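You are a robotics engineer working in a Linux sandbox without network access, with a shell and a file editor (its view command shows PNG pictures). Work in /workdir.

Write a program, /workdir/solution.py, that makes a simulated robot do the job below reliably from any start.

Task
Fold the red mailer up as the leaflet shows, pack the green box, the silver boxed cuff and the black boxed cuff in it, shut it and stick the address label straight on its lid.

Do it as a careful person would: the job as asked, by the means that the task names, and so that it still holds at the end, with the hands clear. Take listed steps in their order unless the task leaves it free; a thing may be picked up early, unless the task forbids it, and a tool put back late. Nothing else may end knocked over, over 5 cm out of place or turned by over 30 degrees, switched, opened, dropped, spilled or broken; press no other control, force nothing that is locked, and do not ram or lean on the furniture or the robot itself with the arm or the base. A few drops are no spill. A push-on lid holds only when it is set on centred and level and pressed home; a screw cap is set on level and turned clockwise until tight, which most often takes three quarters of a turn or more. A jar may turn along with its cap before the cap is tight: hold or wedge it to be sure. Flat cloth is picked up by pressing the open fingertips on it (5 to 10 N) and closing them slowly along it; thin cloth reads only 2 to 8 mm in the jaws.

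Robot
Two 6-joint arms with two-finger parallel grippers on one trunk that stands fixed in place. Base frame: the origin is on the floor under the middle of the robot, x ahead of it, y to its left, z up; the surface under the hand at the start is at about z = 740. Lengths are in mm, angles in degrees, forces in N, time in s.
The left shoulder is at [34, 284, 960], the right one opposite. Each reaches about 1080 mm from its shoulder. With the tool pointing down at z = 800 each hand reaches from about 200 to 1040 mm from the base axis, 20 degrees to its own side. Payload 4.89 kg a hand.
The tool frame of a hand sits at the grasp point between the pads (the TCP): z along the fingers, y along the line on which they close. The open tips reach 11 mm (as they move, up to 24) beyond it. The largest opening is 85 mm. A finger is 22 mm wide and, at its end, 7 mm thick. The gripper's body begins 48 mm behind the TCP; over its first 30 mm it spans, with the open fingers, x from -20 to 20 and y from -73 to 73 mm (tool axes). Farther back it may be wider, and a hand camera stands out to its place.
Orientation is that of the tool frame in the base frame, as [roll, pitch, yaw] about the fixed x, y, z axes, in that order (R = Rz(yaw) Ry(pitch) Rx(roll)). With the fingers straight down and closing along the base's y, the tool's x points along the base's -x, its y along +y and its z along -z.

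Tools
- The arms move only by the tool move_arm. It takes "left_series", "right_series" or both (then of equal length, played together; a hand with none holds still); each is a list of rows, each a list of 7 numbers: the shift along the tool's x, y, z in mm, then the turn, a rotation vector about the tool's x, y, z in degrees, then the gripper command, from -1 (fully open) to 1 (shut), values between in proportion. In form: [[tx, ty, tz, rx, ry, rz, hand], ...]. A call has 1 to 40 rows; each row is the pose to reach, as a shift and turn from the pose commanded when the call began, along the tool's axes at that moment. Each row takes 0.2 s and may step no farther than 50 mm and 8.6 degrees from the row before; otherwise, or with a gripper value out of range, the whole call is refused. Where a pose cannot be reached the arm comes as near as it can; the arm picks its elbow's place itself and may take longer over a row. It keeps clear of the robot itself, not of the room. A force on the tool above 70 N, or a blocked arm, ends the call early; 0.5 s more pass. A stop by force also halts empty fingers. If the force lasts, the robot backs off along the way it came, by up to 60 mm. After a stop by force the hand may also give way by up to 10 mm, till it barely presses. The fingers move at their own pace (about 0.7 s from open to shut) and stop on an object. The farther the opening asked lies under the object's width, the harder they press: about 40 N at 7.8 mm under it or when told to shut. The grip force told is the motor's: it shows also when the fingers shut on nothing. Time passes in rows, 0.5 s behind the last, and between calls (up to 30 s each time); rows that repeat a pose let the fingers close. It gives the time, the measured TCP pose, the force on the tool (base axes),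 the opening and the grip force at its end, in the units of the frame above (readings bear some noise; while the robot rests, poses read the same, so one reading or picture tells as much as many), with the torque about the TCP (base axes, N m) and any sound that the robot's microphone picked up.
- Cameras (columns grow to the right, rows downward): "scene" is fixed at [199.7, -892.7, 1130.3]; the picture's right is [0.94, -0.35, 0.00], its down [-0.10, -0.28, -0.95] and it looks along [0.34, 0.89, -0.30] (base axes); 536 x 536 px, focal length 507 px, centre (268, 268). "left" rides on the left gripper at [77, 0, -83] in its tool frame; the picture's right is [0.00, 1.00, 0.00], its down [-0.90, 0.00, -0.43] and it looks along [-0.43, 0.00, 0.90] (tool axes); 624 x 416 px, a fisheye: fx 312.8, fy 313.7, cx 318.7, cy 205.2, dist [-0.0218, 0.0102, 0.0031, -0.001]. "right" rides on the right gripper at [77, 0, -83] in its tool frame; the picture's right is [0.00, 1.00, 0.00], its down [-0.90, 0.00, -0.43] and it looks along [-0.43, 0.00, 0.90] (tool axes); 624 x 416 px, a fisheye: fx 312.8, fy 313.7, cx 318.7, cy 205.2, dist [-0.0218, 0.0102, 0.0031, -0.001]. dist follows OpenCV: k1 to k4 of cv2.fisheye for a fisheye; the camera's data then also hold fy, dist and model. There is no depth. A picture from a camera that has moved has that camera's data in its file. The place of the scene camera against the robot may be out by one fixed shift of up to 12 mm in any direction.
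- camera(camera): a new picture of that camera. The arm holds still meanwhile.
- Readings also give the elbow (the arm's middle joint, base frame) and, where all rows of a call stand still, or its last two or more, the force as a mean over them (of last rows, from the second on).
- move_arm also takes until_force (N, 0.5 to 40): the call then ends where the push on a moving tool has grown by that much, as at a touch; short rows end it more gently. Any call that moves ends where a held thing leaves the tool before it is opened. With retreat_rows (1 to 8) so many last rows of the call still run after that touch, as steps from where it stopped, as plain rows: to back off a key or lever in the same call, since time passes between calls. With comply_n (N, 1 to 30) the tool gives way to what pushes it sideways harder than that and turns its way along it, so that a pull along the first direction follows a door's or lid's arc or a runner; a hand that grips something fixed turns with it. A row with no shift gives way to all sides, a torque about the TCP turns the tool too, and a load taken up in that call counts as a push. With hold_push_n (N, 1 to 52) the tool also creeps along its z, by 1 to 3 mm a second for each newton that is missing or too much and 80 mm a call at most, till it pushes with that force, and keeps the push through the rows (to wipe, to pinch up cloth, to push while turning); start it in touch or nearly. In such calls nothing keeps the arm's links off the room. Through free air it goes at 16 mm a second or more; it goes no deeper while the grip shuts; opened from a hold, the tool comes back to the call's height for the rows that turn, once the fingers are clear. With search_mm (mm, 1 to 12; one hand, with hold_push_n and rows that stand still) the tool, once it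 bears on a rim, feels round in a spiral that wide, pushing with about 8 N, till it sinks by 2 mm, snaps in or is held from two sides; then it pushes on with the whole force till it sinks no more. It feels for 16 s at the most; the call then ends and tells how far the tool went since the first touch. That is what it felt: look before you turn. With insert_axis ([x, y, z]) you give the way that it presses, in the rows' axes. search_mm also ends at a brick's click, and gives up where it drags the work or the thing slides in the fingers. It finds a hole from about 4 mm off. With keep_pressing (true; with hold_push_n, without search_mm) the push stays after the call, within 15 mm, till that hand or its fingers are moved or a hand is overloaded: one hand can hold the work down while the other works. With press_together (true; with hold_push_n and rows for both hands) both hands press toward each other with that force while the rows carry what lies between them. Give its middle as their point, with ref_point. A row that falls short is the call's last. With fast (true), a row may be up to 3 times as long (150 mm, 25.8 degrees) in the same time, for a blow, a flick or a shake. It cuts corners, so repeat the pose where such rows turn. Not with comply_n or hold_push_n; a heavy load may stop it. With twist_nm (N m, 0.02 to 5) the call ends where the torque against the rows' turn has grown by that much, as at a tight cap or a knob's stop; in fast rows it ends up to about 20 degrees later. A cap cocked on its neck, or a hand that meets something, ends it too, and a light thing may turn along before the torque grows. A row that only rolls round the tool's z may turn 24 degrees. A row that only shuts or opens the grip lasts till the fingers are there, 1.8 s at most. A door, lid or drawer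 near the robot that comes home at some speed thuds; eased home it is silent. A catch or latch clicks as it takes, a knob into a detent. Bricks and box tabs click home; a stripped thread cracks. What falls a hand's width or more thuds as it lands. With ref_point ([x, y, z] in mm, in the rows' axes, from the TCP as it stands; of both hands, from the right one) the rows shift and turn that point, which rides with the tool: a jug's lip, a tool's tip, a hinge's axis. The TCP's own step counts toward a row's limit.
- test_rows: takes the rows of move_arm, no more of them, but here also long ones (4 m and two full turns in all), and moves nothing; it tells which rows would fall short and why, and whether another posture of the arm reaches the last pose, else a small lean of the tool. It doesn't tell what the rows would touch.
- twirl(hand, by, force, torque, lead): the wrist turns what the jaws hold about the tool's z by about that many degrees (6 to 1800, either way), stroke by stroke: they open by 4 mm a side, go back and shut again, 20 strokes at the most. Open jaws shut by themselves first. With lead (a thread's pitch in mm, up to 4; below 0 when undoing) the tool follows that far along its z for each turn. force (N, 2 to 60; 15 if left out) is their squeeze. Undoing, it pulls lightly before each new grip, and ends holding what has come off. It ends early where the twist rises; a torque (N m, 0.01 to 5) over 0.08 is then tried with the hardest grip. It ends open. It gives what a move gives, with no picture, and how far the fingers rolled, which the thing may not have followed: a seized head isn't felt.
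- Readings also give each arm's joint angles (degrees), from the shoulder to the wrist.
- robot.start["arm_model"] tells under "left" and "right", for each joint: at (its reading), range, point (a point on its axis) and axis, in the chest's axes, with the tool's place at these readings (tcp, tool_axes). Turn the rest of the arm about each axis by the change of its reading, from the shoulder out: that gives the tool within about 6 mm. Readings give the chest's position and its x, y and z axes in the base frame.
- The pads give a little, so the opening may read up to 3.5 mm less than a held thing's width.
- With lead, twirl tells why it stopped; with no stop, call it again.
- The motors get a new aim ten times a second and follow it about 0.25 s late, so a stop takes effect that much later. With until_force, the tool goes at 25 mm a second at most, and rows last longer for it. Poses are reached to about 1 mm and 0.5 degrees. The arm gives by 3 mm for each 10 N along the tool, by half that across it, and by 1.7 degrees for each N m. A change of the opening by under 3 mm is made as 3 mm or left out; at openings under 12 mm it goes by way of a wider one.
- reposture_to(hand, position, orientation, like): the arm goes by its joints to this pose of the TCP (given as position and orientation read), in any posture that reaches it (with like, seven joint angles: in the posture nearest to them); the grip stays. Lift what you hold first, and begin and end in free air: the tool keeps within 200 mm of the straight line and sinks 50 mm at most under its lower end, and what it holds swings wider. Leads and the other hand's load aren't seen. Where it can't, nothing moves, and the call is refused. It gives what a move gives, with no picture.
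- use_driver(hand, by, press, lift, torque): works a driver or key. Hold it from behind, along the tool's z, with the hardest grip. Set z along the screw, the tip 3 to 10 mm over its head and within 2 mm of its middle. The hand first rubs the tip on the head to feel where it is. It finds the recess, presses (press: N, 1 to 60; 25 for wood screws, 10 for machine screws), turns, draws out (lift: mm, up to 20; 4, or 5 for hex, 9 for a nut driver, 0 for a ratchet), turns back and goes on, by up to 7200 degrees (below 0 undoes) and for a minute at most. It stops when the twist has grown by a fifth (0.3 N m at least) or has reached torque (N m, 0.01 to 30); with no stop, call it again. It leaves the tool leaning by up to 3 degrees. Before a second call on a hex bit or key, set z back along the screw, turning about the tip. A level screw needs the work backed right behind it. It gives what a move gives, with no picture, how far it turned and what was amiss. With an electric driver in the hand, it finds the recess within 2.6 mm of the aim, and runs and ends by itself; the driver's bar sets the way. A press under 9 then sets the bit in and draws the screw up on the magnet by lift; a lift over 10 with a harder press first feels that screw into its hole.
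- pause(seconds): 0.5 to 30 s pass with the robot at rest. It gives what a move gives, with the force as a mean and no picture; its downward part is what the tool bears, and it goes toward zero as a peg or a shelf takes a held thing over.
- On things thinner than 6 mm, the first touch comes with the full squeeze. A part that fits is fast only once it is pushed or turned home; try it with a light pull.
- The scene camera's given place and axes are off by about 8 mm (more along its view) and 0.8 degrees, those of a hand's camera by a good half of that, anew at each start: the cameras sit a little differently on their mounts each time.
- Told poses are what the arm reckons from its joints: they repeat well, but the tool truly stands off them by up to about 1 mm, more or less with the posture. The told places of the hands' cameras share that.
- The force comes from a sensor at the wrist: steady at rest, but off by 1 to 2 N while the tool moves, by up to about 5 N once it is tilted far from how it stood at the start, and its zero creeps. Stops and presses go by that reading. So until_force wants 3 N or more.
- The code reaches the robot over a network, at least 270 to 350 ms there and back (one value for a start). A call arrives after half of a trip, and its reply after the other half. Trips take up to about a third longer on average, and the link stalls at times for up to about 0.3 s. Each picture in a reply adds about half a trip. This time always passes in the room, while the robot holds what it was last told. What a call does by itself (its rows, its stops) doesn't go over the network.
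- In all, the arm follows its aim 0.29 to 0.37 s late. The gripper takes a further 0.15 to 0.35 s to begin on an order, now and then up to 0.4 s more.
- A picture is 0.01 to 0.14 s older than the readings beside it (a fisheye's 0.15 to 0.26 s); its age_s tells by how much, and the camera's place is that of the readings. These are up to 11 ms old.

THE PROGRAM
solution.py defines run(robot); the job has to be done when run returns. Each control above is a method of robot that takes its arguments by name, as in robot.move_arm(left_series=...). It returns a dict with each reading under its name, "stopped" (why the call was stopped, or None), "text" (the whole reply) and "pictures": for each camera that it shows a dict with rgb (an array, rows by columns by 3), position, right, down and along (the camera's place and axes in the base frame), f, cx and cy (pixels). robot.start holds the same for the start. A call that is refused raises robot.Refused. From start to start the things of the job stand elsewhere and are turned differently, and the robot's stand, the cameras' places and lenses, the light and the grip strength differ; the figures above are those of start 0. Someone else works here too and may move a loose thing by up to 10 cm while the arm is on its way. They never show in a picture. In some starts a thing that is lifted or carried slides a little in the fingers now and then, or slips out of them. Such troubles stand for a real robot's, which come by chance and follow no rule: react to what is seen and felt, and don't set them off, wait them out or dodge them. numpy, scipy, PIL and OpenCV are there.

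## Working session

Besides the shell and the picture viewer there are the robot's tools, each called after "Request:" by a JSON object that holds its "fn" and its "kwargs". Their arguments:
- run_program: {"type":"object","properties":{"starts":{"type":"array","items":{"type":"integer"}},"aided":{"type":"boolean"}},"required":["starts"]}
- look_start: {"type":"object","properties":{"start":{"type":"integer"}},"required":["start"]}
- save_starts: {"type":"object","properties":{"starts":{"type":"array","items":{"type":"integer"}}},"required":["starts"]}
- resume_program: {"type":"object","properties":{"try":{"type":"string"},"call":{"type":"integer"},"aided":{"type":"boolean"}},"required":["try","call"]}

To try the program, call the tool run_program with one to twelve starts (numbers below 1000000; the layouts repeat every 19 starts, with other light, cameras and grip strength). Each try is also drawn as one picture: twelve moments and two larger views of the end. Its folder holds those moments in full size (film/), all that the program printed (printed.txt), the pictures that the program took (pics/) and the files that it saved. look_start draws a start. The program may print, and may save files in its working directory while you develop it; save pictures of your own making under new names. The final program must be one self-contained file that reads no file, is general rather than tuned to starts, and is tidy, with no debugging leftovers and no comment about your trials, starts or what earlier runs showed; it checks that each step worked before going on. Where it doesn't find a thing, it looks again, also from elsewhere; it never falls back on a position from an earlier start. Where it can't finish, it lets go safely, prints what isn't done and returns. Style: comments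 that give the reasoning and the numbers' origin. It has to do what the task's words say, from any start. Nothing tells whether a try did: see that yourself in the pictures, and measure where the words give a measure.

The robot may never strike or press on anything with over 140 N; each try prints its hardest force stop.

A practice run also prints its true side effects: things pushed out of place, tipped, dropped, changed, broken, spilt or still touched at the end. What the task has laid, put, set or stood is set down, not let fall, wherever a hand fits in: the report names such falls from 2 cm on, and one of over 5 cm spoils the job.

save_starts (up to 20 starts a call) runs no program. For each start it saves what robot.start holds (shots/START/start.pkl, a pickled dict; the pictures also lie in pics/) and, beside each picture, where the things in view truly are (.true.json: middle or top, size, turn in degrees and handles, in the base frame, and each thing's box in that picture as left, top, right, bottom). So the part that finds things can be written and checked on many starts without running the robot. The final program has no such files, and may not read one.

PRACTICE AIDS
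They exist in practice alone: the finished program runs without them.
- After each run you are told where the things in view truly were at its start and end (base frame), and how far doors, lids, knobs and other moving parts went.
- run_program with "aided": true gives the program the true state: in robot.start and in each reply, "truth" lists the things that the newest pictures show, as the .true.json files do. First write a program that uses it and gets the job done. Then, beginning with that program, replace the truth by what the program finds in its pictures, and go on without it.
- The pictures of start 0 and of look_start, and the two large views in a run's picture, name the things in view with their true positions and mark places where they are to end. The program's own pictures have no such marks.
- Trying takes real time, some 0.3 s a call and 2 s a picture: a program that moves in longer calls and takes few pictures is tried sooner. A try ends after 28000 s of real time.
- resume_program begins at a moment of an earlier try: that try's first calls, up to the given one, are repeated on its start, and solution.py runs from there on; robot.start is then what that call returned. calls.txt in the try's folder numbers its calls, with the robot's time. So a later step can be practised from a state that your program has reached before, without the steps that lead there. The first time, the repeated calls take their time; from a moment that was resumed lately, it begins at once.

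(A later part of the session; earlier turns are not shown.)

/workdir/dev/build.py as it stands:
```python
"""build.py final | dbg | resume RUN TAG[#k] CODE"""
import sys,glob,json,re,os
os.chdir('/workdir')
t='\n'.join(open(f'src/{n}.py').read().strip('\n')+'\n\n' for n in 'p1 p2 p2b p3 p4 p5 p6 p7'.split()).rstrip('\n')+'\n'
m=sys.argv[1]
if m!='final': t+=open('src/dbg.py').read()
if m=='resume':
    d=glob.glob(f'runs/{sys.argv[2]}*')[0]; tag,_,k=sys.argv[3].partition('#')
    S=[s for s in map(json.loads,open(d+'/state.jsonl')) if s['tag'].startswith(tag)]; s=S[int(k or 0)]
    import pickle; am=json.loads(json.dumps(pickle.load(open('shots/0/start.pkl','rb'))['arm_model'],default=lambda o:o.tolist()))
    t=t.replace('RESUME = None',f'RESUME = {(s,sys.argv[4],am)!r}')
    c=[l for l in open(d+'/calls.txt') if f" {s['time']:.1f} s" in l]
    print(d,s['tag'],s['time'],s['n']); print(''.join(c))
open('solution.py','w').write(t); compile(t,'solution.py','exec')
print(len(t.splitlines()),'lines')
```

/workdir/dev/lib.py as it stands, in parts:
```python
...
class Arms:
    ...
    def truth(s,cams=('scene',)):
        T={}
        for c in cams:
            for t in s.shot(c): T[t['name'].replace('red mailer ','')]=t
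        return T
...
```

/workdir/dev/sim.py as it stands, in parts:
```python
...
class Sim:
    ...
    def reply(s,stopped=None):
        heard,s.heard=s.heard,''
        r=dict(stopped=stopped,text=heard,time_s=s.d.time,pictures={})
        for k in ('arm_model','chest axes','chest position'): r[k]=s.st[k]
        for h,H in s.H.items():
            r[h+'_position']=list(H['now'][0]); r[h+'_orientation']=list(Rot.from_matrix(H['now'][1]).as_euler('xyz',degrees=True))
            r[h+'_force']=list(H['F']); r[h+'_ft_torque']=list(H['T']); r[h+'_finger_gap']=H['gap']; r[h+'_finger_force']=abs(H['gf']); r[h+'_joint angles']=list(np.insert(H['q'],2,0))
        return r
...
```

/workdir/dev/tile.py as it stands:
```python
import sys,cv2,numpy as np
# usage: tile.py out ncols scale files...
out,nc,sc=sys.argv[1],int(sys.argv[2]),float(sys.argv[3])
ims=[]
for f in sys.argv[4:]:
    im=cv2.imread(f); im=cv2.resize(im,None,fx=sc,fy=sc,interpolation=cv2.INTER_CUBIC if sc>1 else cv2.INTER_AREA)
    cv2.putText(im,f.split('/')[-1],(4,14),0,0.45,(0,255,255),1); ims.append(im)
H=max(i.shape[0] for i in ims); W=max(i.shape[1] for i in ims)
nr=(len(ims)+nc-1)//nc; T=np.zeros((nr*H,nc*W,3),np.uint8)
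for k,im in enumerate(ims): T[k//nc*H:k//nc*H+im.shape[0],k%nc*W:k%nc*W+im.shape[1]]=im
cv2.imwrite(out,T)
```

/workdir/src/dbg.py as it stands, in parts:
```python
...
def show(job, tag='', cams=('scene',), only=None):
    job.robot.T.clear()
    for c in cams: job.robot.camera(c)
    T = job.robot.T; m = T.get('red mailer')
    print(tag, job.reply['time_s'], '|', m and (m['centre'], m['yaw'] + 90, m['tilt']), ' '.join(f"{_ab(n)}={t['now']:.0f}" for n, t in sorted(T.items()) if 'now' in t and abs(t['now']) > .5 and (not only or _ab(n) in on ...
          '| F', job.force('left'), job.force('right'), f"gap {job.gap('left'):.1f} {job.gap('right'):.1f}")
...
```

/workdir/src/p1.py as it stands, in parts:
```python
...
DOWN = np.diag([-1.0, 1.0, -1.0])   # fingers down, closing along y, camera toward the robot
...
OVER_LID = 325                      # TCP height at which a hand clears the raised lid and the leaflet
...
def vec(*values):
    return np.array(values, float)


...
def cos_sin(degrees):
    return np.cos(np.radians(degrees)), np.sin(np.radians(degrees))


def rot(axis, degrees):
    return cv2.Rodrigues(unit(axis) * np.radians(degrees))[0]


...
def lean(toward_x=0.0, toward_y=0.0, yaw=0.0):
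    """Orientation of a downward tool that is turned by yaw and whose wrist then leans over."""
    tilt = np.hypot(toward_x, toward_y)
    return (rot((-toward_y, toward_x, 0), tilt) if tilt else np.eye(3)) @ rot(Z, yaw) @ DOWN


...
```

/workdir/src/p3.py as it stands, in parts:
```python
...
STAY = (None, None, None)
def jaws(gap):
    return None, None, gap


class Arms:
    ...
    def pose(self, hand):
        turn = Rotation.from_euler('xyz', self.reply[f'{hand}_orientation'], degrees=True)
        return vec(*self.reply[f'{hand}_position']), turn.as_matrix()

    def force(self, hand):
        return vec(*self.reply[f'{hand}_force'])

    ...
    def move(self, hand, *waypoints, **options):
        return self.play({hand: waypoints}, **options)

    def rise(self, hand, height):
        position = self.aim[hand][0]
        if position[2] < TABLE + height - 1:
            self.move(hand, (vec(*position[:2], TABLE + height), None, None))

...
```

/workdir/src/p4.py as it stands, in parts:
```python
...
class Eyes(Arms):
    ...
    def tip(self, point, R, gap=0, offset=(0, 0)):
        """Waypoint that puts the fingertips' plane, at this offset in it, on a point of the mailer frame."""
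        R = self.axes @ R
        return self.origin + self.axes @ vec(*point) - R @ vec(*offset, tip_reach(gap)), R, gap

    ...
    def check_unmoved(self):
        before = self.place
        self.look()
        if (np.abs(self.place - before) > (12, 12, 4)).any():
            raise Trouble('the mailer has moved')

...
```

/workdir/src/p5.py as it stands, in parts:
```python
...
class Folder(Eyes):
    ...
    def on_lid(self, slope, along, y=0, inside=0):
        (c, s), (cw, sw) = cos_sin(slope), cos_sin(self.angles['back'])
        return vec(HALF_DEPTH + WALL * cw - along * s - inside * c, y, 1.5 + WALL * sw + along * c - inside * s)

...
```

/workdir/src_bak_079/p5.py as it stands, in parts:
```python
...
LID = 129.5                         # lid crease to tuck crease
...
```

```bash
cd /workdir && for r in 089_start8 089_start18 097_start21; do echo $r; grep -A22 "== peel" runs/$r/log.txt | cut -c1-150 | head -14; done; python - <<'E'
import json
for r in ('089_start8','089_start18','097_start21','097_start26'):
    for l in open(f'/workdir/runs/{r}/truth.jsonl'):
        d=json.loads(l)
        if d['tag'].endswith('peel'): print(r,d['left_position'],d['left_joint angles'])
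E
```

```text
089_start8
089_start18
== peel  t=958.4 call=525
  t=960.5 label/peel l n=6 p=[ 539.6  300.4 1020. ] F=[-0.5 -0.8 -1.2] gap=85.2    
LABEL t=960.5 find_label [547.5 311.6   2.5] true [('address label', [548.0, 310.0, 815.0], -88.0)]
  t=962.5 label/peel l n=2 p=[547.4 311.5 960.4] F=[-0.6  0.2 -0.1] gap=85.2    
LABEL t=962.5 find_label [547.9 311.5   2.5] true [('address label', [548.0, 310.0, 815.0], -88.0)]
  t=967.9 label/peel l n=19 p=[449.9 268.2 874.3] F=[ 1.8 -2.6 -2.6] gap=23.6    
  t=969.2 label/peel l n=2 p=[465.  269.4 831.5] F=[ 1.4 -3.2 -1.7] gap=23.6    
  t=971.5 label/peel l n=4 p=[497.2 270.1 831.3] F=[ 0.6 -2.3 -3.4] gap=23.6    
  t=974.3 label/peel l n=9 p=[522.4 271.5 849.6] F=[ 0.6 -1.5 -1.8] gap=15.5    
  t=976.3 label/peel l n=2 p=[515.3 271.2 845.5] F=[-1.  -2.  -1.2] gap=0.3    
  t=978.3 label/peel l n=5 p=[526.4 271.6 849. ] F=[-3.  -1.9 -2. ] gap=0.3    
  t=982.9 label/peel l n=18 p=[527.  271.6 884.5] F=[ 0.1 -0.1 -1.3] gap=0.3    
  t=985.3 label/peel l n=7 p=[545.8 272.6 913.9] F=[-0.3 -0.6 -1.9] gap=0.3    
  t=988.0 label/peel l n=9 p=[501.1 270.6 952.4] F=[ 2.  -3.4 -3. ] gap=0.3    
097_start21
== peel  t=998.7 call=543
  t=1000.9 label/peel l n=6 p=[ 540.1  300.1 1019.9] F=[-0.4 -1.  -0.2] gap=85.0    
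LABEL t=1000.9 find_label [572.1 269.6  -0.7] true [('address label', [572.0, 269.0, 815.0], -91.0)]
  t=1002.9 label/peel l n=2 p=[571.9 269.  960.3] F=[ 0.1 -1.   0.4] gap=85.0    
LABEL t=1002.9 find_label [572.2 269.3  -0.6] true [('address label', [572.0, 269.0, 815.0], -91.0)]
  t=1008.3 label/peel l n=19 p=[471.4 231.2 874.7] F=[ 0.6 -1.1  1.4] gap=24.5    
  t=1009.7 label/peel l n=2 p=[486.4 231.3 831.7] F=[ 0.8 -0.9  1.4] gap=24.5    
  t=1012.1 label/peel l n=4 p=[518.5 230.9 831.4] F=[ 0.1 -1.3  1.6] gap=24.5    
  t=1014.9 label/peel l n=9 p=[544.  230.5 849.9] F=[-0.6 -0.5  0.1] gap=15.7    
  t=1017.0 label/peel l n=2 p=[537.4 230.6 845.6] F=[-1.1 -0.3  0.6] gap=0.3    
  t=1019.0 label/peel l n=5 p=[548.5 230.6 850. ] F=[-1.5 -1.7  0.9] gap=0.3    
  t=1023.6 label/peel l n=18 p=[548.8 230.6 885. ] F=[-0.3 -0.8  0.9] gap=0.3    
  t=1026.0 label/peel l n=7 p=[567.2 229.8 913.9] F=[-0.5 -0.2 -0.2] gap=0.3    
  t=1028.9 label/peel l n=9 p=[522.7 230.6 953.2] F=[ 0.5 -1.4  1.7] gap=0.3    
089_start18 [465.0, 269.4, 831.5] [6.7, 46.1, 0.0, 154.8, 255.6, 97.5, -84.7]
097_start21 [486.4, 231.3, 831.7] [12.2, 42.5, 0.0, 149.7, 246.4, 99.4, -83.4]
097_start26 [543.4, 327.7, 832.2] [5.6, 40.5, 0.0, 143.1, 235.5, 111.6, -73.7]
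```

```bash
cd /workdir && cat dev/ed.py && python - <<'E'
import sys; sys.path.insert(0,'dev')
from ed import Ed
import inspect
E
grep -n -A200 "== shut  " runs/097_start28/log.txt | grep -v "inspect\|recentre" | cut -c1-210 | sed -n 1,200p | grep "LOOK\|==\|shut_lid\|!!" | head -50
```

```text
import re
class Ed:
    def __init__(s,f): s.f=f; s.t=open(f).read()
    def sub(s,a,b):
        assert s.t.count(a)==1,(a,s.t.count(a)); s.t=s.t.replace(a,b); s.save()
    def method(s,name,text):
        m=re.search(r'    def '+name+r'\(.*?(?=\n    def |\n\S|\Z)',s.t,re.S); s.t=s.t[:m.start()]+text.strip('\n')+s.t[m.end():]; s.save()
    def save(s): open(s.f,'w').write(s.t)
400:== shut  t=835.2 call=465
403-LOOK t=838.8 place=[ 506.2 -170.4    0.4] err=[ 1.2 -0.4  0.4] tilt=0 agree=0.83 seen: l=-16 | true: lfe=90 liw=86 low=90 lwt=94 l=-17 riw=86 rlw=-5 row=90 rwt=93 tf=1
404-== fold_wing 1 t=838.8 call=469
406-LOOK t=846.5 place=[ 505.9 -170.8    0.4] err=[ 0.9 -0.8  0.4] tilt=0 agree=0.79 seen:  | true: bw=91 fw=89 lfe=90 liw=86 low=90 lwt=94 l=-17 rfe=90 riw=86 row=90 rwt=93
415-LOOK t=865.1 place=[522.  -71.2  -0.3] err=[ 1.  -0.2 -0.3] tilt=0 agree=0.84 seen:  | true: lfe=90 liw=86 low=90 lwt=93 l=-20 rfe=90 riw=87 rlw=-4 row=90 rwt=93 tf=1
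418-LOOK t=872.2 place=[521.8 -71.6  -0.2] err=[ 0.8 -0.6 -0.2] tilt=0 agree=0.85 seen:  | true: bw=90 fw=90 liw=86 low=90 lwt=93 l=-20 rlw=-4 tf=1
424-LOOK t=884.1 place=[522.2 -71.9  -0.4] err=[ 1.2 -0.9  0.6] tilt=0 agree=0.76 seen:  | true: bw=91 liw=86 low=90 lwt=93 l=-3 riw=87 rlw=-4 rwt=93 tf=2
434-LOOK t=909.5 place=[522.1 -71.2  -0.5] err=[ 1.1 -0.2  0.5] tilt=0 agree=0.86 seen: l=-13 lw=89 | true: liw=86 llw=88 low=90 lwt=93 l=-14 riw=87 rlw=-4 row=90 rwt=93 tf=1
435-== fold_wing -1 t=909.5 call=507
438-LOOK t=920.2 place=[522.  -70.6  -0.5] err=[1.  0.4 0.5] tilt=0 agree=0.78 seen:  | true: bw=91 fw=90 llw=88 lwt=93 l=-14 riw=87 rlw=-4 row=90 rwt=93 tf=1
444-LOOK t=932.1 place=[522.2 -70.4  -0.4] err=[ 1.2  0.6 -0.4] tilt=0 agree=0.75 seen:  | true: bw=91 liw=86 llw=88 lwt=93 l=-2 riw=87 rlw=-4 row=90 rwt=93 tf=2
454-LOOK t=958.1 place=[522.4 -69.8  -0.4] err=[ 1.4  0.2 -0.4] tilt=0 agree=0.84 seen: l=-13 rw=91 | true: liw=86 llw=88 low=90 lwt=93 l=-13 riw=87 rlw=89 row=90 rwt=93 tf=1
455-== fold_tuck  t=958.1 call=531
457-LOOK t=965.7 place=[522.7 -69.8  -0.4] err=[ 1.7  0.2 -0.4] tilt=0 agree=0.82 seen:  | true: bw=91 fw=90 llw=88 low=90 lwt=93 l=-13 rfe=90 riw=87 rlw=89 row=90 rwt=93
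462-LOOK t=977.2 place=[522.4 -69.5  -0.3] err=[ 1.4  0.5 -0.3] tilt=0 agree=0.80 seen:  | true: bw=91 fw=90 llw=88 l=-13 rfe=90 riw=87 rlw=89 row=90 rwt=93 tf=1
475-LOOK t=1006.2 place=[520.8 -73.6   0.5] err=[ 0.8  0.4 -0.5] tilt=0 agree=0.86 seen: l=-15 t=57 | true: liw=87 llw=88 low=90 lwt=93 l=-14 rfe=90 riw=87 rlw=89 row=90 rwt=93 tf=57
476-== shut_lid  t=1006.2 call=556
477-  t=1013.3 shut/shut_lid r n=4 p=[ 478.6 -373.9 1004.8] F=[-0.2  0.1 -0.1] gap=0.0    
478-  t=1015.0 shut/shut_lid/rise l n=3 p=[ 503.   105.3 1065.2] F=[-0.2  0.8  0. ] gap=0.0    
479-  t=1019.5 shut/shut_lid l n=13 p=[ 541.1  -73.6 1092. ] F=[-0.6  0.8  0.3] gap=84.8    
480-LOOK t=1019.5 place=[520.7 -73.1   0.4] err=[ 0.7  0.9 -0.6] tilt=0 agree=0.87 seen:  | true: bw=91 fw=90 llw=88 lwt=93 l=-14 riw=87 rlw=89 row=90 rwt=93 tf=57
481-  t=1023.5 shut/shut_lid l n=5 p=[630.6 -72.9 998.6] F=[-0.3  0.2  0.3] gap=84.8    
482-  t=1025.3 shut/shut_lid l n=4 p=[572.5 -73.6 930.6] F=[-0.5  0.6  4.6] gap=85.1    
483-  t=1027.5 shut/shut_lid l n=2 p=[547.2 -73.6 928.1] F=[-1.4  0.7  4.1] gap=54.7    
484-  t=1030.8 shut/shut_lid l n=11 p=[481.5 -73.5 864.3] F=[-0.5  1.2  1.7] gap=54.1    
485-  t=1033.8 shut/shut_lid l n=9 p=[446.1 -73.9 834.6] F=[ 2.4  1.2 10. ] gap=85.8    
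486-  t=1035.5 shut/shut_lid l n=3 p=[451.6 -73.4 867.3] F=[0.  0.2 0.2] gap=85.1    
490-LOOK t=1040.7 place=[510.6 -73.9   2.1] err=[0.6 0.1 0.1] tilt=0 agree=0.73 seen: l=48 | true: bw=91 fw=91 liw=87 llw=89 low=90 lwt=93 l=49 riw=87 rlw=89 row=90 rwt=93 tf=56
491-== shut_lid  t=1040.7 call=573
492-  t=1046.2 shut/shut_lid r n=4 p=[ 476.7 -374.7 1005. ] F=[ 0.1 -0.1 -0.1] gap=0.0    
493-  t=1047.8 shut/shut_lid/rise l n=3 p=[ 499.4  101.7 1065.1] F=[-0.7  0.6  0.4] gap=0.0    
494-  t=1052.5 shut/shut_lid l n=13 p=[ 530.5  -73.4 1091.7] F=[-0.6  1.1 -0.2] gap=85.1    
495-LOOK t=1052.5 place=[511.2 -73.3   2. ] err=[1.2 0.7 0. ] tilt=0 agree=0.75 seen:  | true: bw=91 fw=91 liw=87 llw=89 low=90 lwt=93 l=49 rlw=89 row=90 rwt=93 tf=56
496-  t=1056.7 shut/shut_lid l n=6 p=[472.2 -74.9 908. ] F=[-1.1  0.6 -0.3] gap=85.1    
497-  t=1059.0 shut/shut_lid l n=6 p=[564.7 -71.5 929.9] F=[0.1 0.1 1.1] gap=85.1    
498-  t=1061.2 shut/shut_lid l n=2 p=[538.1 -72.6 927.8] F=[ 0.2 -0.1  0.7] gap=55.0    
499-  t=1064.4 shut/shut_lid l n=11 p=[472.4 -74.5 863.6] F=[0.4 0.6 0. ] gap=54.7    
500-  t=1067.3 shut/shut_lid l n=9 p=[437.5 -76.1 834.6] F=[ 2.7  2.9 10.9] gap=86.1    
501-  t=1068.9 shut/shut_lid l n=3 p=[442.  -75.8 867.5] F=[-0.5  1.  -0.3] gap=85.1    
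505-LOOK t=1074.3 place=[516.  -73.6   2.1] err=[1.  0.4 0.1] tilt=0 agree=0.72 seen: l=53 | true: bw=91 fw=91 liw=87 llw=89 low=90 lwt=93 l=53 rlw=89 row=90 rwt=93 tf=54
506-== shut_lid  t=1074.3 call=590
507-  t=1079.8 shut/shut_lid r n=4 p=[ 482.3 -374.9 1004.4] F=[-0.3  0.2 -0.2] gap=0.0    
508-  t=1081.5 shut/shut_lid/rise l n=3 p=[ 485.1  100.7 1064.9] F=[-0.3  0.9 -0.8] gap=0.0    
509-  t=1086.2 shut/shut_lid l n=13 p=[ 536.1  -72.7 1091.4] F=[-0.2  0.4 -0.3] gap=84.8    
510-LOOK t=1086.2 place=[515.9 -73.    2.3] err=[0.9 1.  0.3] tilt=0 agree=0.73 seen:  | true: bw=91 fw=91 liw=87 llw=89 low=90 lwt=93 l=53 rlw=89 row=90 rwt=93 tf=54
511-  t=1090.5 shut/shut_lid l n=6 p=[472.1 -74.8 895.9] F=[ 0.1  0.4 -0.2] gap=84.8    
512-  t=1092.8 shut/shut_lid l n=6 p=[569.5 -71.4 929.5] F=[0.4 0.1 1.3] gap=84.8    
513-  t=1094.2 shut/shut_lid l n=2 p=[542.8 -71.9 927.4] F=[0.5 0.5 0.7] gap=54.7    
514-  t=1097.4 shut/shut_lid l n=11 p=[477.4 -74.8 864. ] F=[-0.5  0.6  0. ] gap=54.7    
515-  t=1100.4 shut/shut_lid l n=9 p=[442.  -76.2 834.6] F=[ 2.7  2.5 10.3] gap=86.1    
```

```bash
cd /workdir && cat > /tmp/c.py <<'E'
self=job
def on_flap(slope, fold, along, tilt):
    point = self.on_lid(slope, LID) + rot(Y, -slope - fold) @ vec(1.5, 0, along)
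    return self.tip(point, lean(tilt, 0, -90), 85, (0, -42.5))
def astride(slope, fold):
    half = 90 - fold / 2
    R, (c, s) = rot(Y, half - slope) @ lean(yaw=-90), cos_sin(half)
    return self.tip(self.on_lid(slope, LID) + 40 * R[:, 2], R, 2 * (40 * s + 1.5) / c)
def on_top(slope, along, tilt=0, gap=85):
    return self.tip(self.on_lid(slope, along, 0, -1.5), lean(tilt, 0, -90), gap, (0, gap / 2))
O=('l','tf','fw','bw','llw','rlw')
slope = self.slope()
self.move('right', self.tip((-45, -300, 240), DOWN))
self.rise('left', OVER_LID)
self.move('left', jaws(85), self.tip((20, 0, 340), lean(yaw=-90), 85))
self.check_unmoved()
self.move('right', self.tip((-45, -260, 130), lean(0,-60,90),85))
self.move('left', on_flap(slope, 30, 75, 0), on_flap(slope, 55, 52, 0))
self.move('left', on_flap(slope + 5, 75, 50, 5), on_flap(0, 90, 48, 15), on_flap(5, 105, 48, 22)); show(job,'flap',('scene','right'),O)
self.move('left', astride(10, 110), astride(15, 115)); show(job,'15',('scene','right'),O)
for a in (20,25,30,35,40,45,50,55,58,61,63):
    self.move('left', astride(a,116))
    if a>=30: show(job,str(a),('scene','right'),O)
for w in (on_top(65, 84, -28, 62), on_top(68, 88, -20, 75), on_top(72, 95, -10), on_top(80, 100), on_top(88, 100)):
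    self.move('left', w); show(job,'top',('scene','right'),O)
E
python dev/build.py resume 097_start28 'shut_lid' "$(cat /tmp/c.py)"; grep -n "def on_lid" -A45 src/p5.py
```

```text
runs/097_start28 shut_lid  1006.2 556
553 1006.2 s move_arm

1787 lines
73:    def on_lid(self, slope, along, y=0, inside=0):
74-        (c, s), (cw, sw) = cos_sin(slope), cos_sin(self.angles['back'])
75-        return vec(HALF_DEPTH + WALL * cw - along * s - inside * c, y, 1.5 + WALL * sw + along * c - inside * s)
76-
77-    def on_tuck(self, hand, slope, fold, gap=0, out=0):
78-        """Jaws on the tuck flap, 32 mm from its crease. The left hand leans out to turn with the flap."""
79-        flap = rot(Y, -slope - fold)
80-        R = flap @ lean(0, 35 if hand == 'left' else -12, 90)
81-        point = self.on_lid(slope, LID, 5 if hand == 'left' else 0) + 32 * flap[:, 2] - out * R[:, 2]
82-        return *self.tip(point, R)[:2], gap
83-
84-    def take_tuck(self, hand, back=0):
85-        """Pinch the tuck flap from above and bring it upright, with the lid leaning back so far."""
86-        slope, fold = self.slope(), self.angles['tuck']
87-        self.rise(hand, OVER_LID)
88-        self.move(hand, self.on_tuck(hand, slope, fold, 85, 80))
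89-        self.check_unmoved()
90-        self.move(hand, self.on_tuck(hand, slope, fold, 85))
91-        self.move(hand, jaws(20))
92-        self.pinch(hand)
93-        self.angles.update(back=90, lid=-1 - back, tuck=1 + back)
94-        self.move(hand, self.on_tuck(hand, -back, back), step=10)
95-
96-    def hold_lid(self, side, back=0):
97-        """Pin the mailer by pressing down on its upright lid, which also holds the back wall upright."""
98-        self.take_tuck(HAND[side], back)
99-        self.press(HAND[side], 20, keep_pressing=True)
100-        self.check_unmoved()
101-
102-    def release_lid(self, side):
103-        hand = HAND[side]
104-        self.move(hand, (self.pose(hand)[0] + Z, None, None))
105-        self.move(hand, jaws(60), STAY)
106-        position, R = self.pose(hand)
107-        self.move(hand, (position - 90 * R[:, 2], R, None), self.tip((20, side * 230, OVER_LID), DOWN))
108-        self.angles['lid'] = -13
109-
110-    def slide(self, hand, x, y):
111-        """Move the hand so that the mailer, if it follows, comes to lie here, square to the robot."""
112-        position, R, _ = self.aim[hand]
113-        back = self.axes.T
114-        self.move(hand, (vec(x, y, TABLE) + back @ (position - self.origin), back @ R, None), step=20, turn=3)
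115-        self.place = vec(x, y, 0)
116-
117-    def recentre(self, goal):
118-        """Drag the mailer by its raised front wall if it is not where the arms need it."""
```

Request:
{"fn": "resume_program", "kwargs": {"try": "097_start28", "call": 556, "aided": true}}

```text
start 28: the program ran to its end; ended at 1068 s after 58 calls; force stops 0; side effects: po mailer lid is still touched; picture: runs/102_start28/film.png
truly, at the start (base frame, mm): red mailer middle [384.0, -27.0, 741.0], turned -95.0 degrees; green box middle [304.0, 323.0, 751.0], turned -159.0 degrees; red mailer inside top [388.0, -28.0, 743.0], turned -95.0 degrees; boxed cuff middle [571.0, -386.0, 774.0], turned 15.0 degrees; boxed cuff middle [318.0, -380.0, 774.0], turned -151.0 degrees; address label middle [547.0, 261.0, 815.0], turned -72.0 degrees; label feeder middle [579.0, 270.0, 777.0], turned -72.0 degrees; red mailer left lid wing middle [606.0, 85.0, 741.0], turned to 0.0 degrees (shut 90.0, open 0.0); red mailer left back ear middle [501.0, 103.0, 741.0], turned to 0.0 degrees (shut 90.0, open 0.0); red mailer left inner wall middle [405.0, 210.0, 741.0], turned to 0.0 degrees (shut 90.0, open 0.0); red mailer right lid wing middle [582.0, -178.0, 741.0], turned to 0.0 degrees (shut 90.0, open 0.0); red mailer left wall top middle [402.0, 168.0, 741.0], turned to 0.0 degrees (shut 90.0, open 0.0); red mailer tuck flap middle [694.0, -56.0, 741.0], turned to -0.0 degrees (shut 90.0, open 0.0); red mailer lid middle [593.0, -47.0, 741.0], turned to -0.0 degrees (shut 90.0, open 0.0); red mailer left outer wall middle [398.0, 125.0, 741.0], turned to -0.0 degrees (shut 90.0, open 0.0); red mailer back wall middle [490.0, -37.0, 741.0], turned to -0.0 degrees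 (shut 90.0, open 0.0)
truly, at the end (base frame, mm): red mailer middle [509.0, -74.0, 741.0], turned -90.0 degrees; green box middle [521.0, -73.0, 754.0], turned 178.0 degrees; red mailer inside top [513.0, -74.0, 743.0], turned -90.0 degrees; boxed cuff middle [522.0, -17.0, 777.0], turned -2.0 degrees; boxed cuff middle [519.0, -132.0, 777.0], turned 180.0 degrees; address label middle [547.0, 261.0, 815.0], turned -72.0 degrees; red mailer tuck flap middle [445.0, -75.0, 792.0], turned to 93.8 degrees (shut 90.0, open 0.0); red mailer front wall middle [442.0, -75.0, 781.0], turned to 89.2 degrees (shut 90.0, open 0.0); red mailer lid middle [509.0, -74.0, 824.0], turned to 85.6 degrees (shut 90.0, open 0.0); red mailer left lid wing middle [506.0, 28.0, 795.0], turned to 89.2 degrees (shut 90.0, open 0.0); red mailer left wall top middle [508.0, 36.0, 820.0], turned to 92.9 degrees (shut 90.0, open 0.0); red mailer right lid wing middle [508.0, -177.0, 794.0], turned to 89.3 degrees (shut 90.0, open 0.0); red mailer right wall top middle [510.0, -184.0, 820.0], turned to 92.7 degrees (shut 90.0, open 0.0); red mailer left inner wall middle [508.0, 32.0, 781.0], turned to 86.6 degrees (shut 90.0, open 0.0); red mailer right inner wall middle [510.0, -181.0, 781.0], turned to 86.8 degrees (shut 90.0, open 0.0); red mailer left outer wall middle [508.0, 39.0, 781.0], turned to 89.7 degrees (shut 90.0, open 0.0)
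truly, parts that move: red mailer left lid wing turns from 90 (shut) to 0 (open) degrees: 0 at the start, 0 to 168.8 on the way, 89.2 at the end; red mailer left back ear turns from 90 (shut) to 0 (open) degrees: 0 at the start, -78.8 to 165 on the way, 89.6 at the end; red mailer left inner wall turns from 90 (shut) to 0 (open) degrees: 0 at the start, 0 to 101.7 on the way, 86.6 at the end; red mailer right lid wing turns from 90 (shut) to 0 (open) degrees: 0 at the start, -19.5 to 170.6 on the way, 89.3 at the end; red mailer left wall top turns from 90 (shut) to 0 (open) degrees: 0 at the start, 0 to 99.2 on the way, 92.9 at the end; red mailer tuck flap turns from 90 (shut) to 0 (open) degrees: -0 at the start, -0 to 117.9 on the way, 93.8 at the end; red mailer lid turns from 90 (shut) to 0 (open) degrees: -0 at the start, -61.2 to 85.6 on the way, 85.6 at the end; red mailer left outer wall turns from 90 (shut) to 0 (open) degrees: -0 at the start, -0 to 90.3 on the way, 89.7 at the end
flap 1025.8 | ([520.0, -74.0, 741.0], 1.0, 0) bw=91 llw=88 l=6 rlw=89 tf=102 | F [-1.2  0.7  4.4] [ 2.4 -1.9 -1.2] gap 85.1 85.1
15 1028.3 | ([520.0, -74.0, 741.0], 1.0, 0) bw=91 fw=90 llw=88 l=16 rlw=89 tf=114 | F [-1.5  1.7  4.3] [ 1.8 -2.  -1.6] gap 54.7 85.1
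30 1033.4 | ([520.0, -74.0, 741.0], 1.0, 0) bw=91 fw=90 llw=88 l=28 rlw=89 tf=115 | F [-1.3  0.5  2.7] [ 1.5 -1.9 -1.4] gap 54.7 85.1
35 1036.6 | ([519.0, -74.0, 741.0], 0.0, 0) bw=91 fw=90 llw=88 l=30 rlw=89 tf=117 | F [-1.6  0.8  1.5] [ 1.6 -2.2 -1.3] gap 52.8 85.1
40 1038.9 | ([519.0, -74.0, 741.0], 0.0, 0) bw=91 fw=90 llw=88 l=35 rlw=89 tf=118 | F [0.5 0.7 1.4] [ 1.6 -1.9 -1.5] gap 54.4 85.1
45 1041.2 | ([519.0, -74.0, 741.0], 0.0, 0) bw=91 fw=90 llw=88 l=40 rlw=89 tf=118 | F [-0.4  0.5  1.5] [ 1.5 -2.  -1.5] gap 54.4 85.1
50 1043.5 | ([519.0, -74.0, 741.0], 0.0, 0) bw=91 fw=90 llw=88 l=46 rlw=89 tf=118 | F [0.6 1.9 1.4] [ 1.6 -1.9 -1.3] gap 54.4 85.1
55 1045.9 | ([519.0, -74.0, 741.0], 0.0, 0) bw=91 fw=90 llw=89 l=50 rlw=89 tf=118 | F [-1.4  0.7  1.6] [ 1.6 -2.  -1.4] gap 54.4 85.1
58 1048.2 | ([519.0, -74.0, 741.0], 0.0, 0) bw=91 fw=90 llw=89 l=54 rlw=89 tf=118 | F [-0.3  2.8  2. ] [ 1.8 -2.1 -1.4] gap 54.4 85.1
61 1050.5 | ([519.0, -74.0, 741.0], 0.0, 0) bw=91 fw=90 llw=89 l=57 rlw=89 tf=118 | F [-2.1  1.8  2.5] [ 1.7 -1.8 -1.4] gap 54.4 85.1
63 1052.8 | ([519.0, -74.0, 741.0], 0.0, 0) bw=91 fw=90 llw=89 l=59 rlw=89 tf=118 | F [-0.9  1.3  1.2] [ 1.5 -2.2 -1.5] gap 54.4 85.1
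top 1055.8 | ([518.0, -74.0, 741.0], 0.0, 0) bw=91 fw=89 llw=89 l=61 rlw=89 tf=106 | F [1.7 0.4 0.5] [ 1.5 -2.3 -1.5] gap 62.7 85.1
top 1058.8 | ([515.0, -74.0, 741.0], 1.0, 0) bw=91 fw=89 llw=89 l=63 rlw=89 tf=106 | F [1.3 0.4 1.2] [ 1.5 -2.  -1.5] gap 76.2 85.1
top 1062.0 | ([509.0, -74.0, 741.0], 1.0, 0) bw=91 fw=89 llw=89 l=66 rlw=89 tf=105 | F [0.8 1.2 1. ] [ 1.5 -2.2 -1.6] gap 85.1 85.1
top 1064.5 | ([509.0, -74.0, 741.0], 0.0, 0) bw=91 fw=89 llw=89 l=76 rlw=89 tf=101 | F [ 1.4 -0.5  1.8] [ 1.6 -2.1 -1.7] gap 85.1 85.1
top 1066.8 | ([509.0, -74.0, 741.0], 0.0, 0) fw=89 llw=89 l=86 rlw=89 tf=94 | F [-0.9  2.   2.6] [ 1.4 -2.  -1.6] gap 85.1 85.1
end 1066.8 calls 58
```

```bash
cd /workdir && tail -3 runs/102_start28/calls.txt; ls runs/102_start28/pics | tail -6; cd runs/102_start28/pics; python /workdir/dev/tile.py /tmp/a.png 2 0.9 $(ls *right.png | tail -7 | head -1) $(ls *right.png | tail -1); grep -h "shut_lid l n=9" /workdir/runs/0{89,97}_*/log.txt | cut -c1-110
```

```text
612 1066.8 s move_arm
613 1067.2 s camera
614 1067.8 s camera
668_right.json
668_right.png
670_scene.json
670_scene.png
671_right.json
671_right.png
  t=956.4 shut/shut_lid l n=9 p=[442.7 -77.1 829.3] F=[0.5 0.2 3.9] gap=85.1    
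  t=935.8 shut/shut_lid l n=9 p=[443.5 -75.8 829.2] F=[0.5 0.5 6. ] gap=85.2    
  t=1047.8 shut/shut_lid l n=9 p=[445.2 -74.7 829.4] F=[ 0.4 -0.5  4.1] gap=85.2    
  t=953.7 shut/shut_lid l n=9 p=[442.9 -77.8 828.8] F=[0.3 0.7 6. ] gap=85.7    
  t=1001.7 shut/shut_lid l n=9 p=[446.1 -73.2 829.5] F=[-0.5  0.2  3.1] gap=85.2    
  t=958.8 shut/shut_lid l n=9 p=[440.7 -78.2 829.7] F=[1.1 0.6 2. ] gap=85.3    
  t=946.6 shut/shut_lid l n=9 p=[441.6 -76.7 830.1] F=[-1.1  0.   1.6] gap=85.2    
  t=991.2 shut/shut_lid l n=9 p=[440.3 -78.3 828.7] F=[-0.2  0.9  4.9] gap=85.8    
  t=963.8 shut/shut_lid l n=9 p=[443.9 -76.1 829.6] F=[-0.1  0.4  3.9] gap=85.3    
  t=1013.8 shut/shut_lid l n=9 p=[441.2 -77.9 830. ] F=[-0.2 -0.7  4.1] gap=85.2    
  t=994.5 shut/shut_lid l n=9 p=[444.6 -76.2 829.3] F=[0.7 1.  3.9] gap=85.2    
  t=1003.8 shut/shut_lid l n=9 p=[442.7 -78.5 830.5] F=[ 1.4 -0.2  2.2] gap=85.3    
  t=1043.5 shut/shut_lid l n=9 p=[442.2 -78.3 830.3] F=[-0.6 -0.2  3.3] gap=85.2    
  t=980.5 shut/shut_lid l n=9 p=[443.2 -79.5 830. ] F=[-0.4  0.4  1.5] gap=85.2    
  t=986.8 shut/shut_lid l n=9 p=[442.3 -76.2 829.1] F=[ 1.  -1.1  5. ] gap=85.0    
  t=1074.9 shut/shut_lid l n=9 p=[444.5 -73.9 828.7] F=[-0.2  0.3  3.5] gap=85.2    
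  t=1005.2 shut/shut_lid l n=9 p=[442.  -78.4 831. ] F=[0.3 0.9 2.5] gap=85.3    
  t=1033.8 shut/shut_lid l n=9 p=[446.1 -73.9 834.6] F=[ 2.4  1.2 10. ] gap=85.8    
  t=1067.3 shut/shut_lid l n=9 p=[437.5 -76.1 834.6] F=[ 2.7  2.9 10.9] gap=86.1    
  t=1100.4 shut/shut_lid l n=9 p=[442.  -76.2 834.6] F=[ 2.7  2.5 10.3] gap=86.1    
  t=942.5 shut/shut_lid l n=9 p=[440.4 -78.3 829.8] F=[ 0.8 -0.9  5.9] gap=85.6    
  t=1134.1 shut/shut_lid l n=9 p=[439.4 -78.3 830.5] F=[0.2 0.  1.4] gap=85.2    
  t=1036.0 shut/shut_lid l n=9 p=[444.6 -77.7 829.7] F=[-1.2  0.   2.4] gap=85.2    
```

View /tmp/a.png

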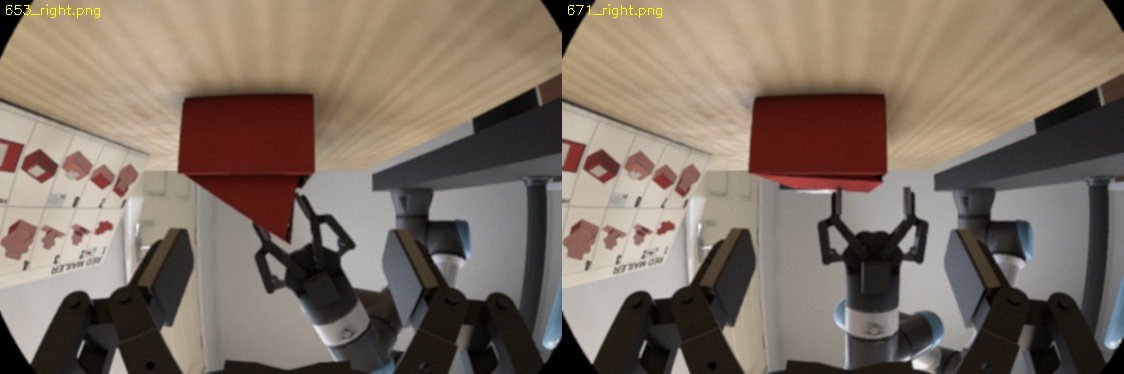

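```bash
cd /workdir && cat > /tmp/c.py <<'E'
self=job
job.place=vec(509,-74,0.3)
def on_top(slope, along, tilt=0, gap=85):
    return self.tip(self.on_lid(slope, along, 0, -1.5), lean(tilt, 0, -90), gap, (0, gap / 2))
O=('l','tf','fw','bw','llw','rlw','liw','riw','lwt','rwt')
for a in (89,90,92,94,96,98,100):
    self.move('left', on_top(a,100), STAY); show(job,str(a),('scene','right'),O); print(job.pose('left')[0], job.clicks, job.reply['left_ft_torque'])
    if job.force('left')[2]>25: break
self.move('left', on_top(80, 100), on_top(60, 100)); show(job,'up',('scene','right','left'),O)
E
python dev/build.py resume 097_start28 'shut_lid' "$(cat /tmp/c.py)"
```

```text
runs/097_start28 shut_lid  1006.2 556
553 1006.2 s move_arm

1787 lines
```

Request:
{"fn": "resume_program", "kwargs": {"try": "102_start28", "call": 612, "aided": true}}

```text
start 28: the program ran to its end; ended at 1088 s after 25 calls; force stops 0; side effects: none; picture: runs/103_start28/film.png
truly, at the start (base frame, mm): red mailer middle [384.0, -27.0, 741.0], turned -95.0 degrees; green box middle [304.0, 323.0, 751.0], turned -159.0 degrees; red mailer inside top [388.0, -28.0, 743.0], turned -95.0 degrees; boxed cuff middle [571.0, -386.0, 774.0], turned 15.0 degrees; boxed cuff middle [318.0, -380.0, 774.0], turned -151.0 degrees; address label middle [547.0, 261.0, 815.0], turned -72.0 degrees; label feeder middle [579.0, 270.0, 777.0], turned -72.0 degrees; red mailer left lid wing middle [606.0, 85.0, 741.0], turned to 0.0 degrees (shut 90.0, open 0.0); red mailer left back ear middle [501.0, 103.0, 741.0], turned to 0.0 degrees (shut 90.0, open 0.0); red mailer left inner wall middle [405.0, 210.0, 741.0], turned to 0.0 degrees (shut 90.0, open 0.0); red mailer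 right lid wing middle [582.0, -178.0, 741.0], turned to 0.0 degrees (shut 90.0, open 0.0); red mailer left wall top middle [402.0, 168.0, 741.0], turned to 0.0 degrees (shut 90.0, open 0.0); red mailer tuck flap middle [694.0, -56.0, 741.0], turned to -0.0 degrees (shut 90.0, open 0.0); red mailer lid middle [593.0, -47.0, 741.0], turned to -0.0 degrees (shut 90.0, open 0.0); red mailer left outer wall middle [398.0, 125.0, 741.0], turned to -0.0 degrees (shut 90.0, open 0.0); red mailer back wall middle [490.0, -37.0, 741.0], turned to -0.0 degrees (shut 90.0, open 0.0)
truly, at the end (base frame, mm): red mailer middle [508.0, -74.0, 741.0], turned -90.0 degrees; address label middle [547.0, 261.0, 815.0], turned -72.0 degrees; red mailer lid middle [508.0, -74.0, 818.0], turned to 91.1 degrees (shut 90.0, open 0.0); red mailer front wall middle [441.0, -75.0, 781.0], turned to 89.3 degrees (shut 90.0, open 0.0); red mailer tuck flap middle [444.0, -75.0, 780.0], turned to 88.6 degrees (shut 90.0, open 0.0); red mailer left wall top middle [507.0, 36.0, 820.0], turned to 92.9 degrees (shut 90.0, open 0.0); red mailer right wall top middle [509.0, -185.0, 820.0], turned to 92.7 degrees (shut 90.0, open 0.0); red mailer left lid wing middle [508.0, 28.0, 788.0], turned to 89.3 degrees (shut 90.0, open 0.0); red mailer left front ear middle [470.0, 35.0, 780.0], turned to 89.6 degrees (shut 90.0, open 0.0); red mailer left inner wall middle [507.0, 32.0, 781.0], turned to 86.6 degrees (shut 90.0, open 0.0); red mailer right inner wall middle [509.0, -181.0, 781.0], turned to 86.8 degrees (shut 90.0, open 0.0); red mailer back wall middle [574.0, -74.0, 781.0], turned to 91.0 degrees (shut 90.0, open 0.0); red mailer left outer wall middle [507.0, 39.0, 781.0], turned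 to 89.7 degrees (shut 90.0, open 0.0); red mailer right outer wall middle [509.0, -188.0, 781.0], turned to 89.7 degrees (shut 90.0, open 0.0); label feeder middle [579.0, 270.0, 777.0], turned -72.0 degrees; mailer leaflet middle [894.0, -79.0, 873.0], turned -87.0 degrees
truly, parts that move: red mailer left lid wing turns from 90 (shut) to 0 (open) degrees: 0 at the start, 0 to 89.3 on the way, 89.3 at the end; red mailer left back ear turns from 90 (shut) to 0 (open) degrees: 0 at the start, 0 to 0 on the way, 0 at the end; red mailer left inner wall turns from 90 (shut) to 0 (open) degrees: 0 at the start, 0 to 86.6 on the way, 86.6 at the end; red mailer right lid wing turns from 90 (shut) to 0 (open) degrees: 0 at the start, 0 to 89.3 on the way, 89.3 at the end; red mailer left wall top turns from 90 (shut) to 0 (open) degrees: 0 at the start, 0 to 92.9 on the way, 92.9 at the end; red mailer tuck flap turns from 90 (shut) to 0 (open) degrees: -0 at the start, -0 to 117.9 on the way, 88.6 at the end; red mailer lid turns from 90 (shut) to 0 (open) degrees: -0 at the start, -13.7 to 91.1 on the way, 91.1 at the end; red mailer left outer wall turns from 90 (shut) to 0 (open) degrees: -0 at the start, -0 to 89.7 on the way, 89.7 at the end
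89 1068.3 | ([508.0, -74.0, 741.0], 0.0, 0) fw=89 liw=87 llw=89 lwt=93 l=88 riw=87 rlw=89 rwt=93 tf=92 | F [0.5 1.  2. ] [ 1.6 -2.3 -1.3] gap 85.1 85.1
[433.5 -73.9 834.6] 0 [-0.13, -0.18, 0.0]
90 1070.9 | ([508.0, -74.0, 741.0], 0.0, 0) fw=89 llw=89 lwt=93 l=89 riw=87 rlw=89 rwt=93 tf=91 | F [-1.   0.6  1.6] [ 1.6 -2.3 -1.4] gap 85.1 85.1
[433.5 -74.  832.9] 0 [-0.07, -0.22, 0.02]
92 1073.3 | ([508.0, -74.0, 741.0], 0.0, 0) fw=89 liw=87 llw=89 lwt=93 l=91 riw=87 rlw=89 rwt=93 tf=89 | F [-0.6  0.6  2.1] [ 1.6 -1.9 -1.1] gap 85.1 85.1
[433.3 -73.9 829.3] 0 [-0.1, -0.15, 0.02]
94 1075.8 | ([508.0, -74.0, 741.0], 0.0, 0) fw=89 liw=87 llw=89 lwt=93 l=91 riw=87 rlw=89 rwt=93 tf=89 | F [0.5 1.5 6.6] [ 1.5 -2.2 -1.6] gap 85.8 85.1
[434.3 -74.1 828. ] 0 [-0.13, -0.35, 0.02]
96 1078.3 | ([508.0, -74.0, 741.0], 0.0, 0) fw=89 liw=87 llw=89 lwt=93 l=91 riw=87 rlw=89 rwt=93 tf=89 | F [ 2.3  0.6 10.3] [ 1.3 -2.3 -1.6] gap 86.1 85.1
[435.4 -73.9 827.1] 0 [-0.04, -0.55, 0.0]
98 1080.9 | ([508.0, -74.0, 741.0], 0.0, 0) fw=89 liw=87 llw=89 lwt=93 l=91 riw=87 rlw=89 rwt=93 tf=89 | F [ 5.3  1.9 15.8] [ 1.6 -2.1 -1.4] gap 86.7 85.1
[437.5 -74.1 825.5] 0 [-0.04, -0.75, 0.08]
100 1083.3 | ([508.0, -74.0, 741.0], 0.0, 0) fw=89 liw=87 llw=89 lwt=93 l=91 riw=87 rlw=89 rwt=93 tf=89 | F [ 3.9  4.1 21.6] [ 1.6 -2.2 -1.5] gap 86.4 85.1
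[438.4 -74.  824.7] 0 [-0.07, -1.02, 0.07]
up 1085.8 | ([508.0, -74.0, 741.0], 0.0, 0) bw=91 fw=89 liw=87 llw=89 lwt=93 l=91 riw=87 rlw=89 rwt=93 tf=89 | F [-0.6  0.4 -0.5] [ 1.4 -2.4 -1.4] gap 85.1 85.1
end 1085.8 calls 25
```

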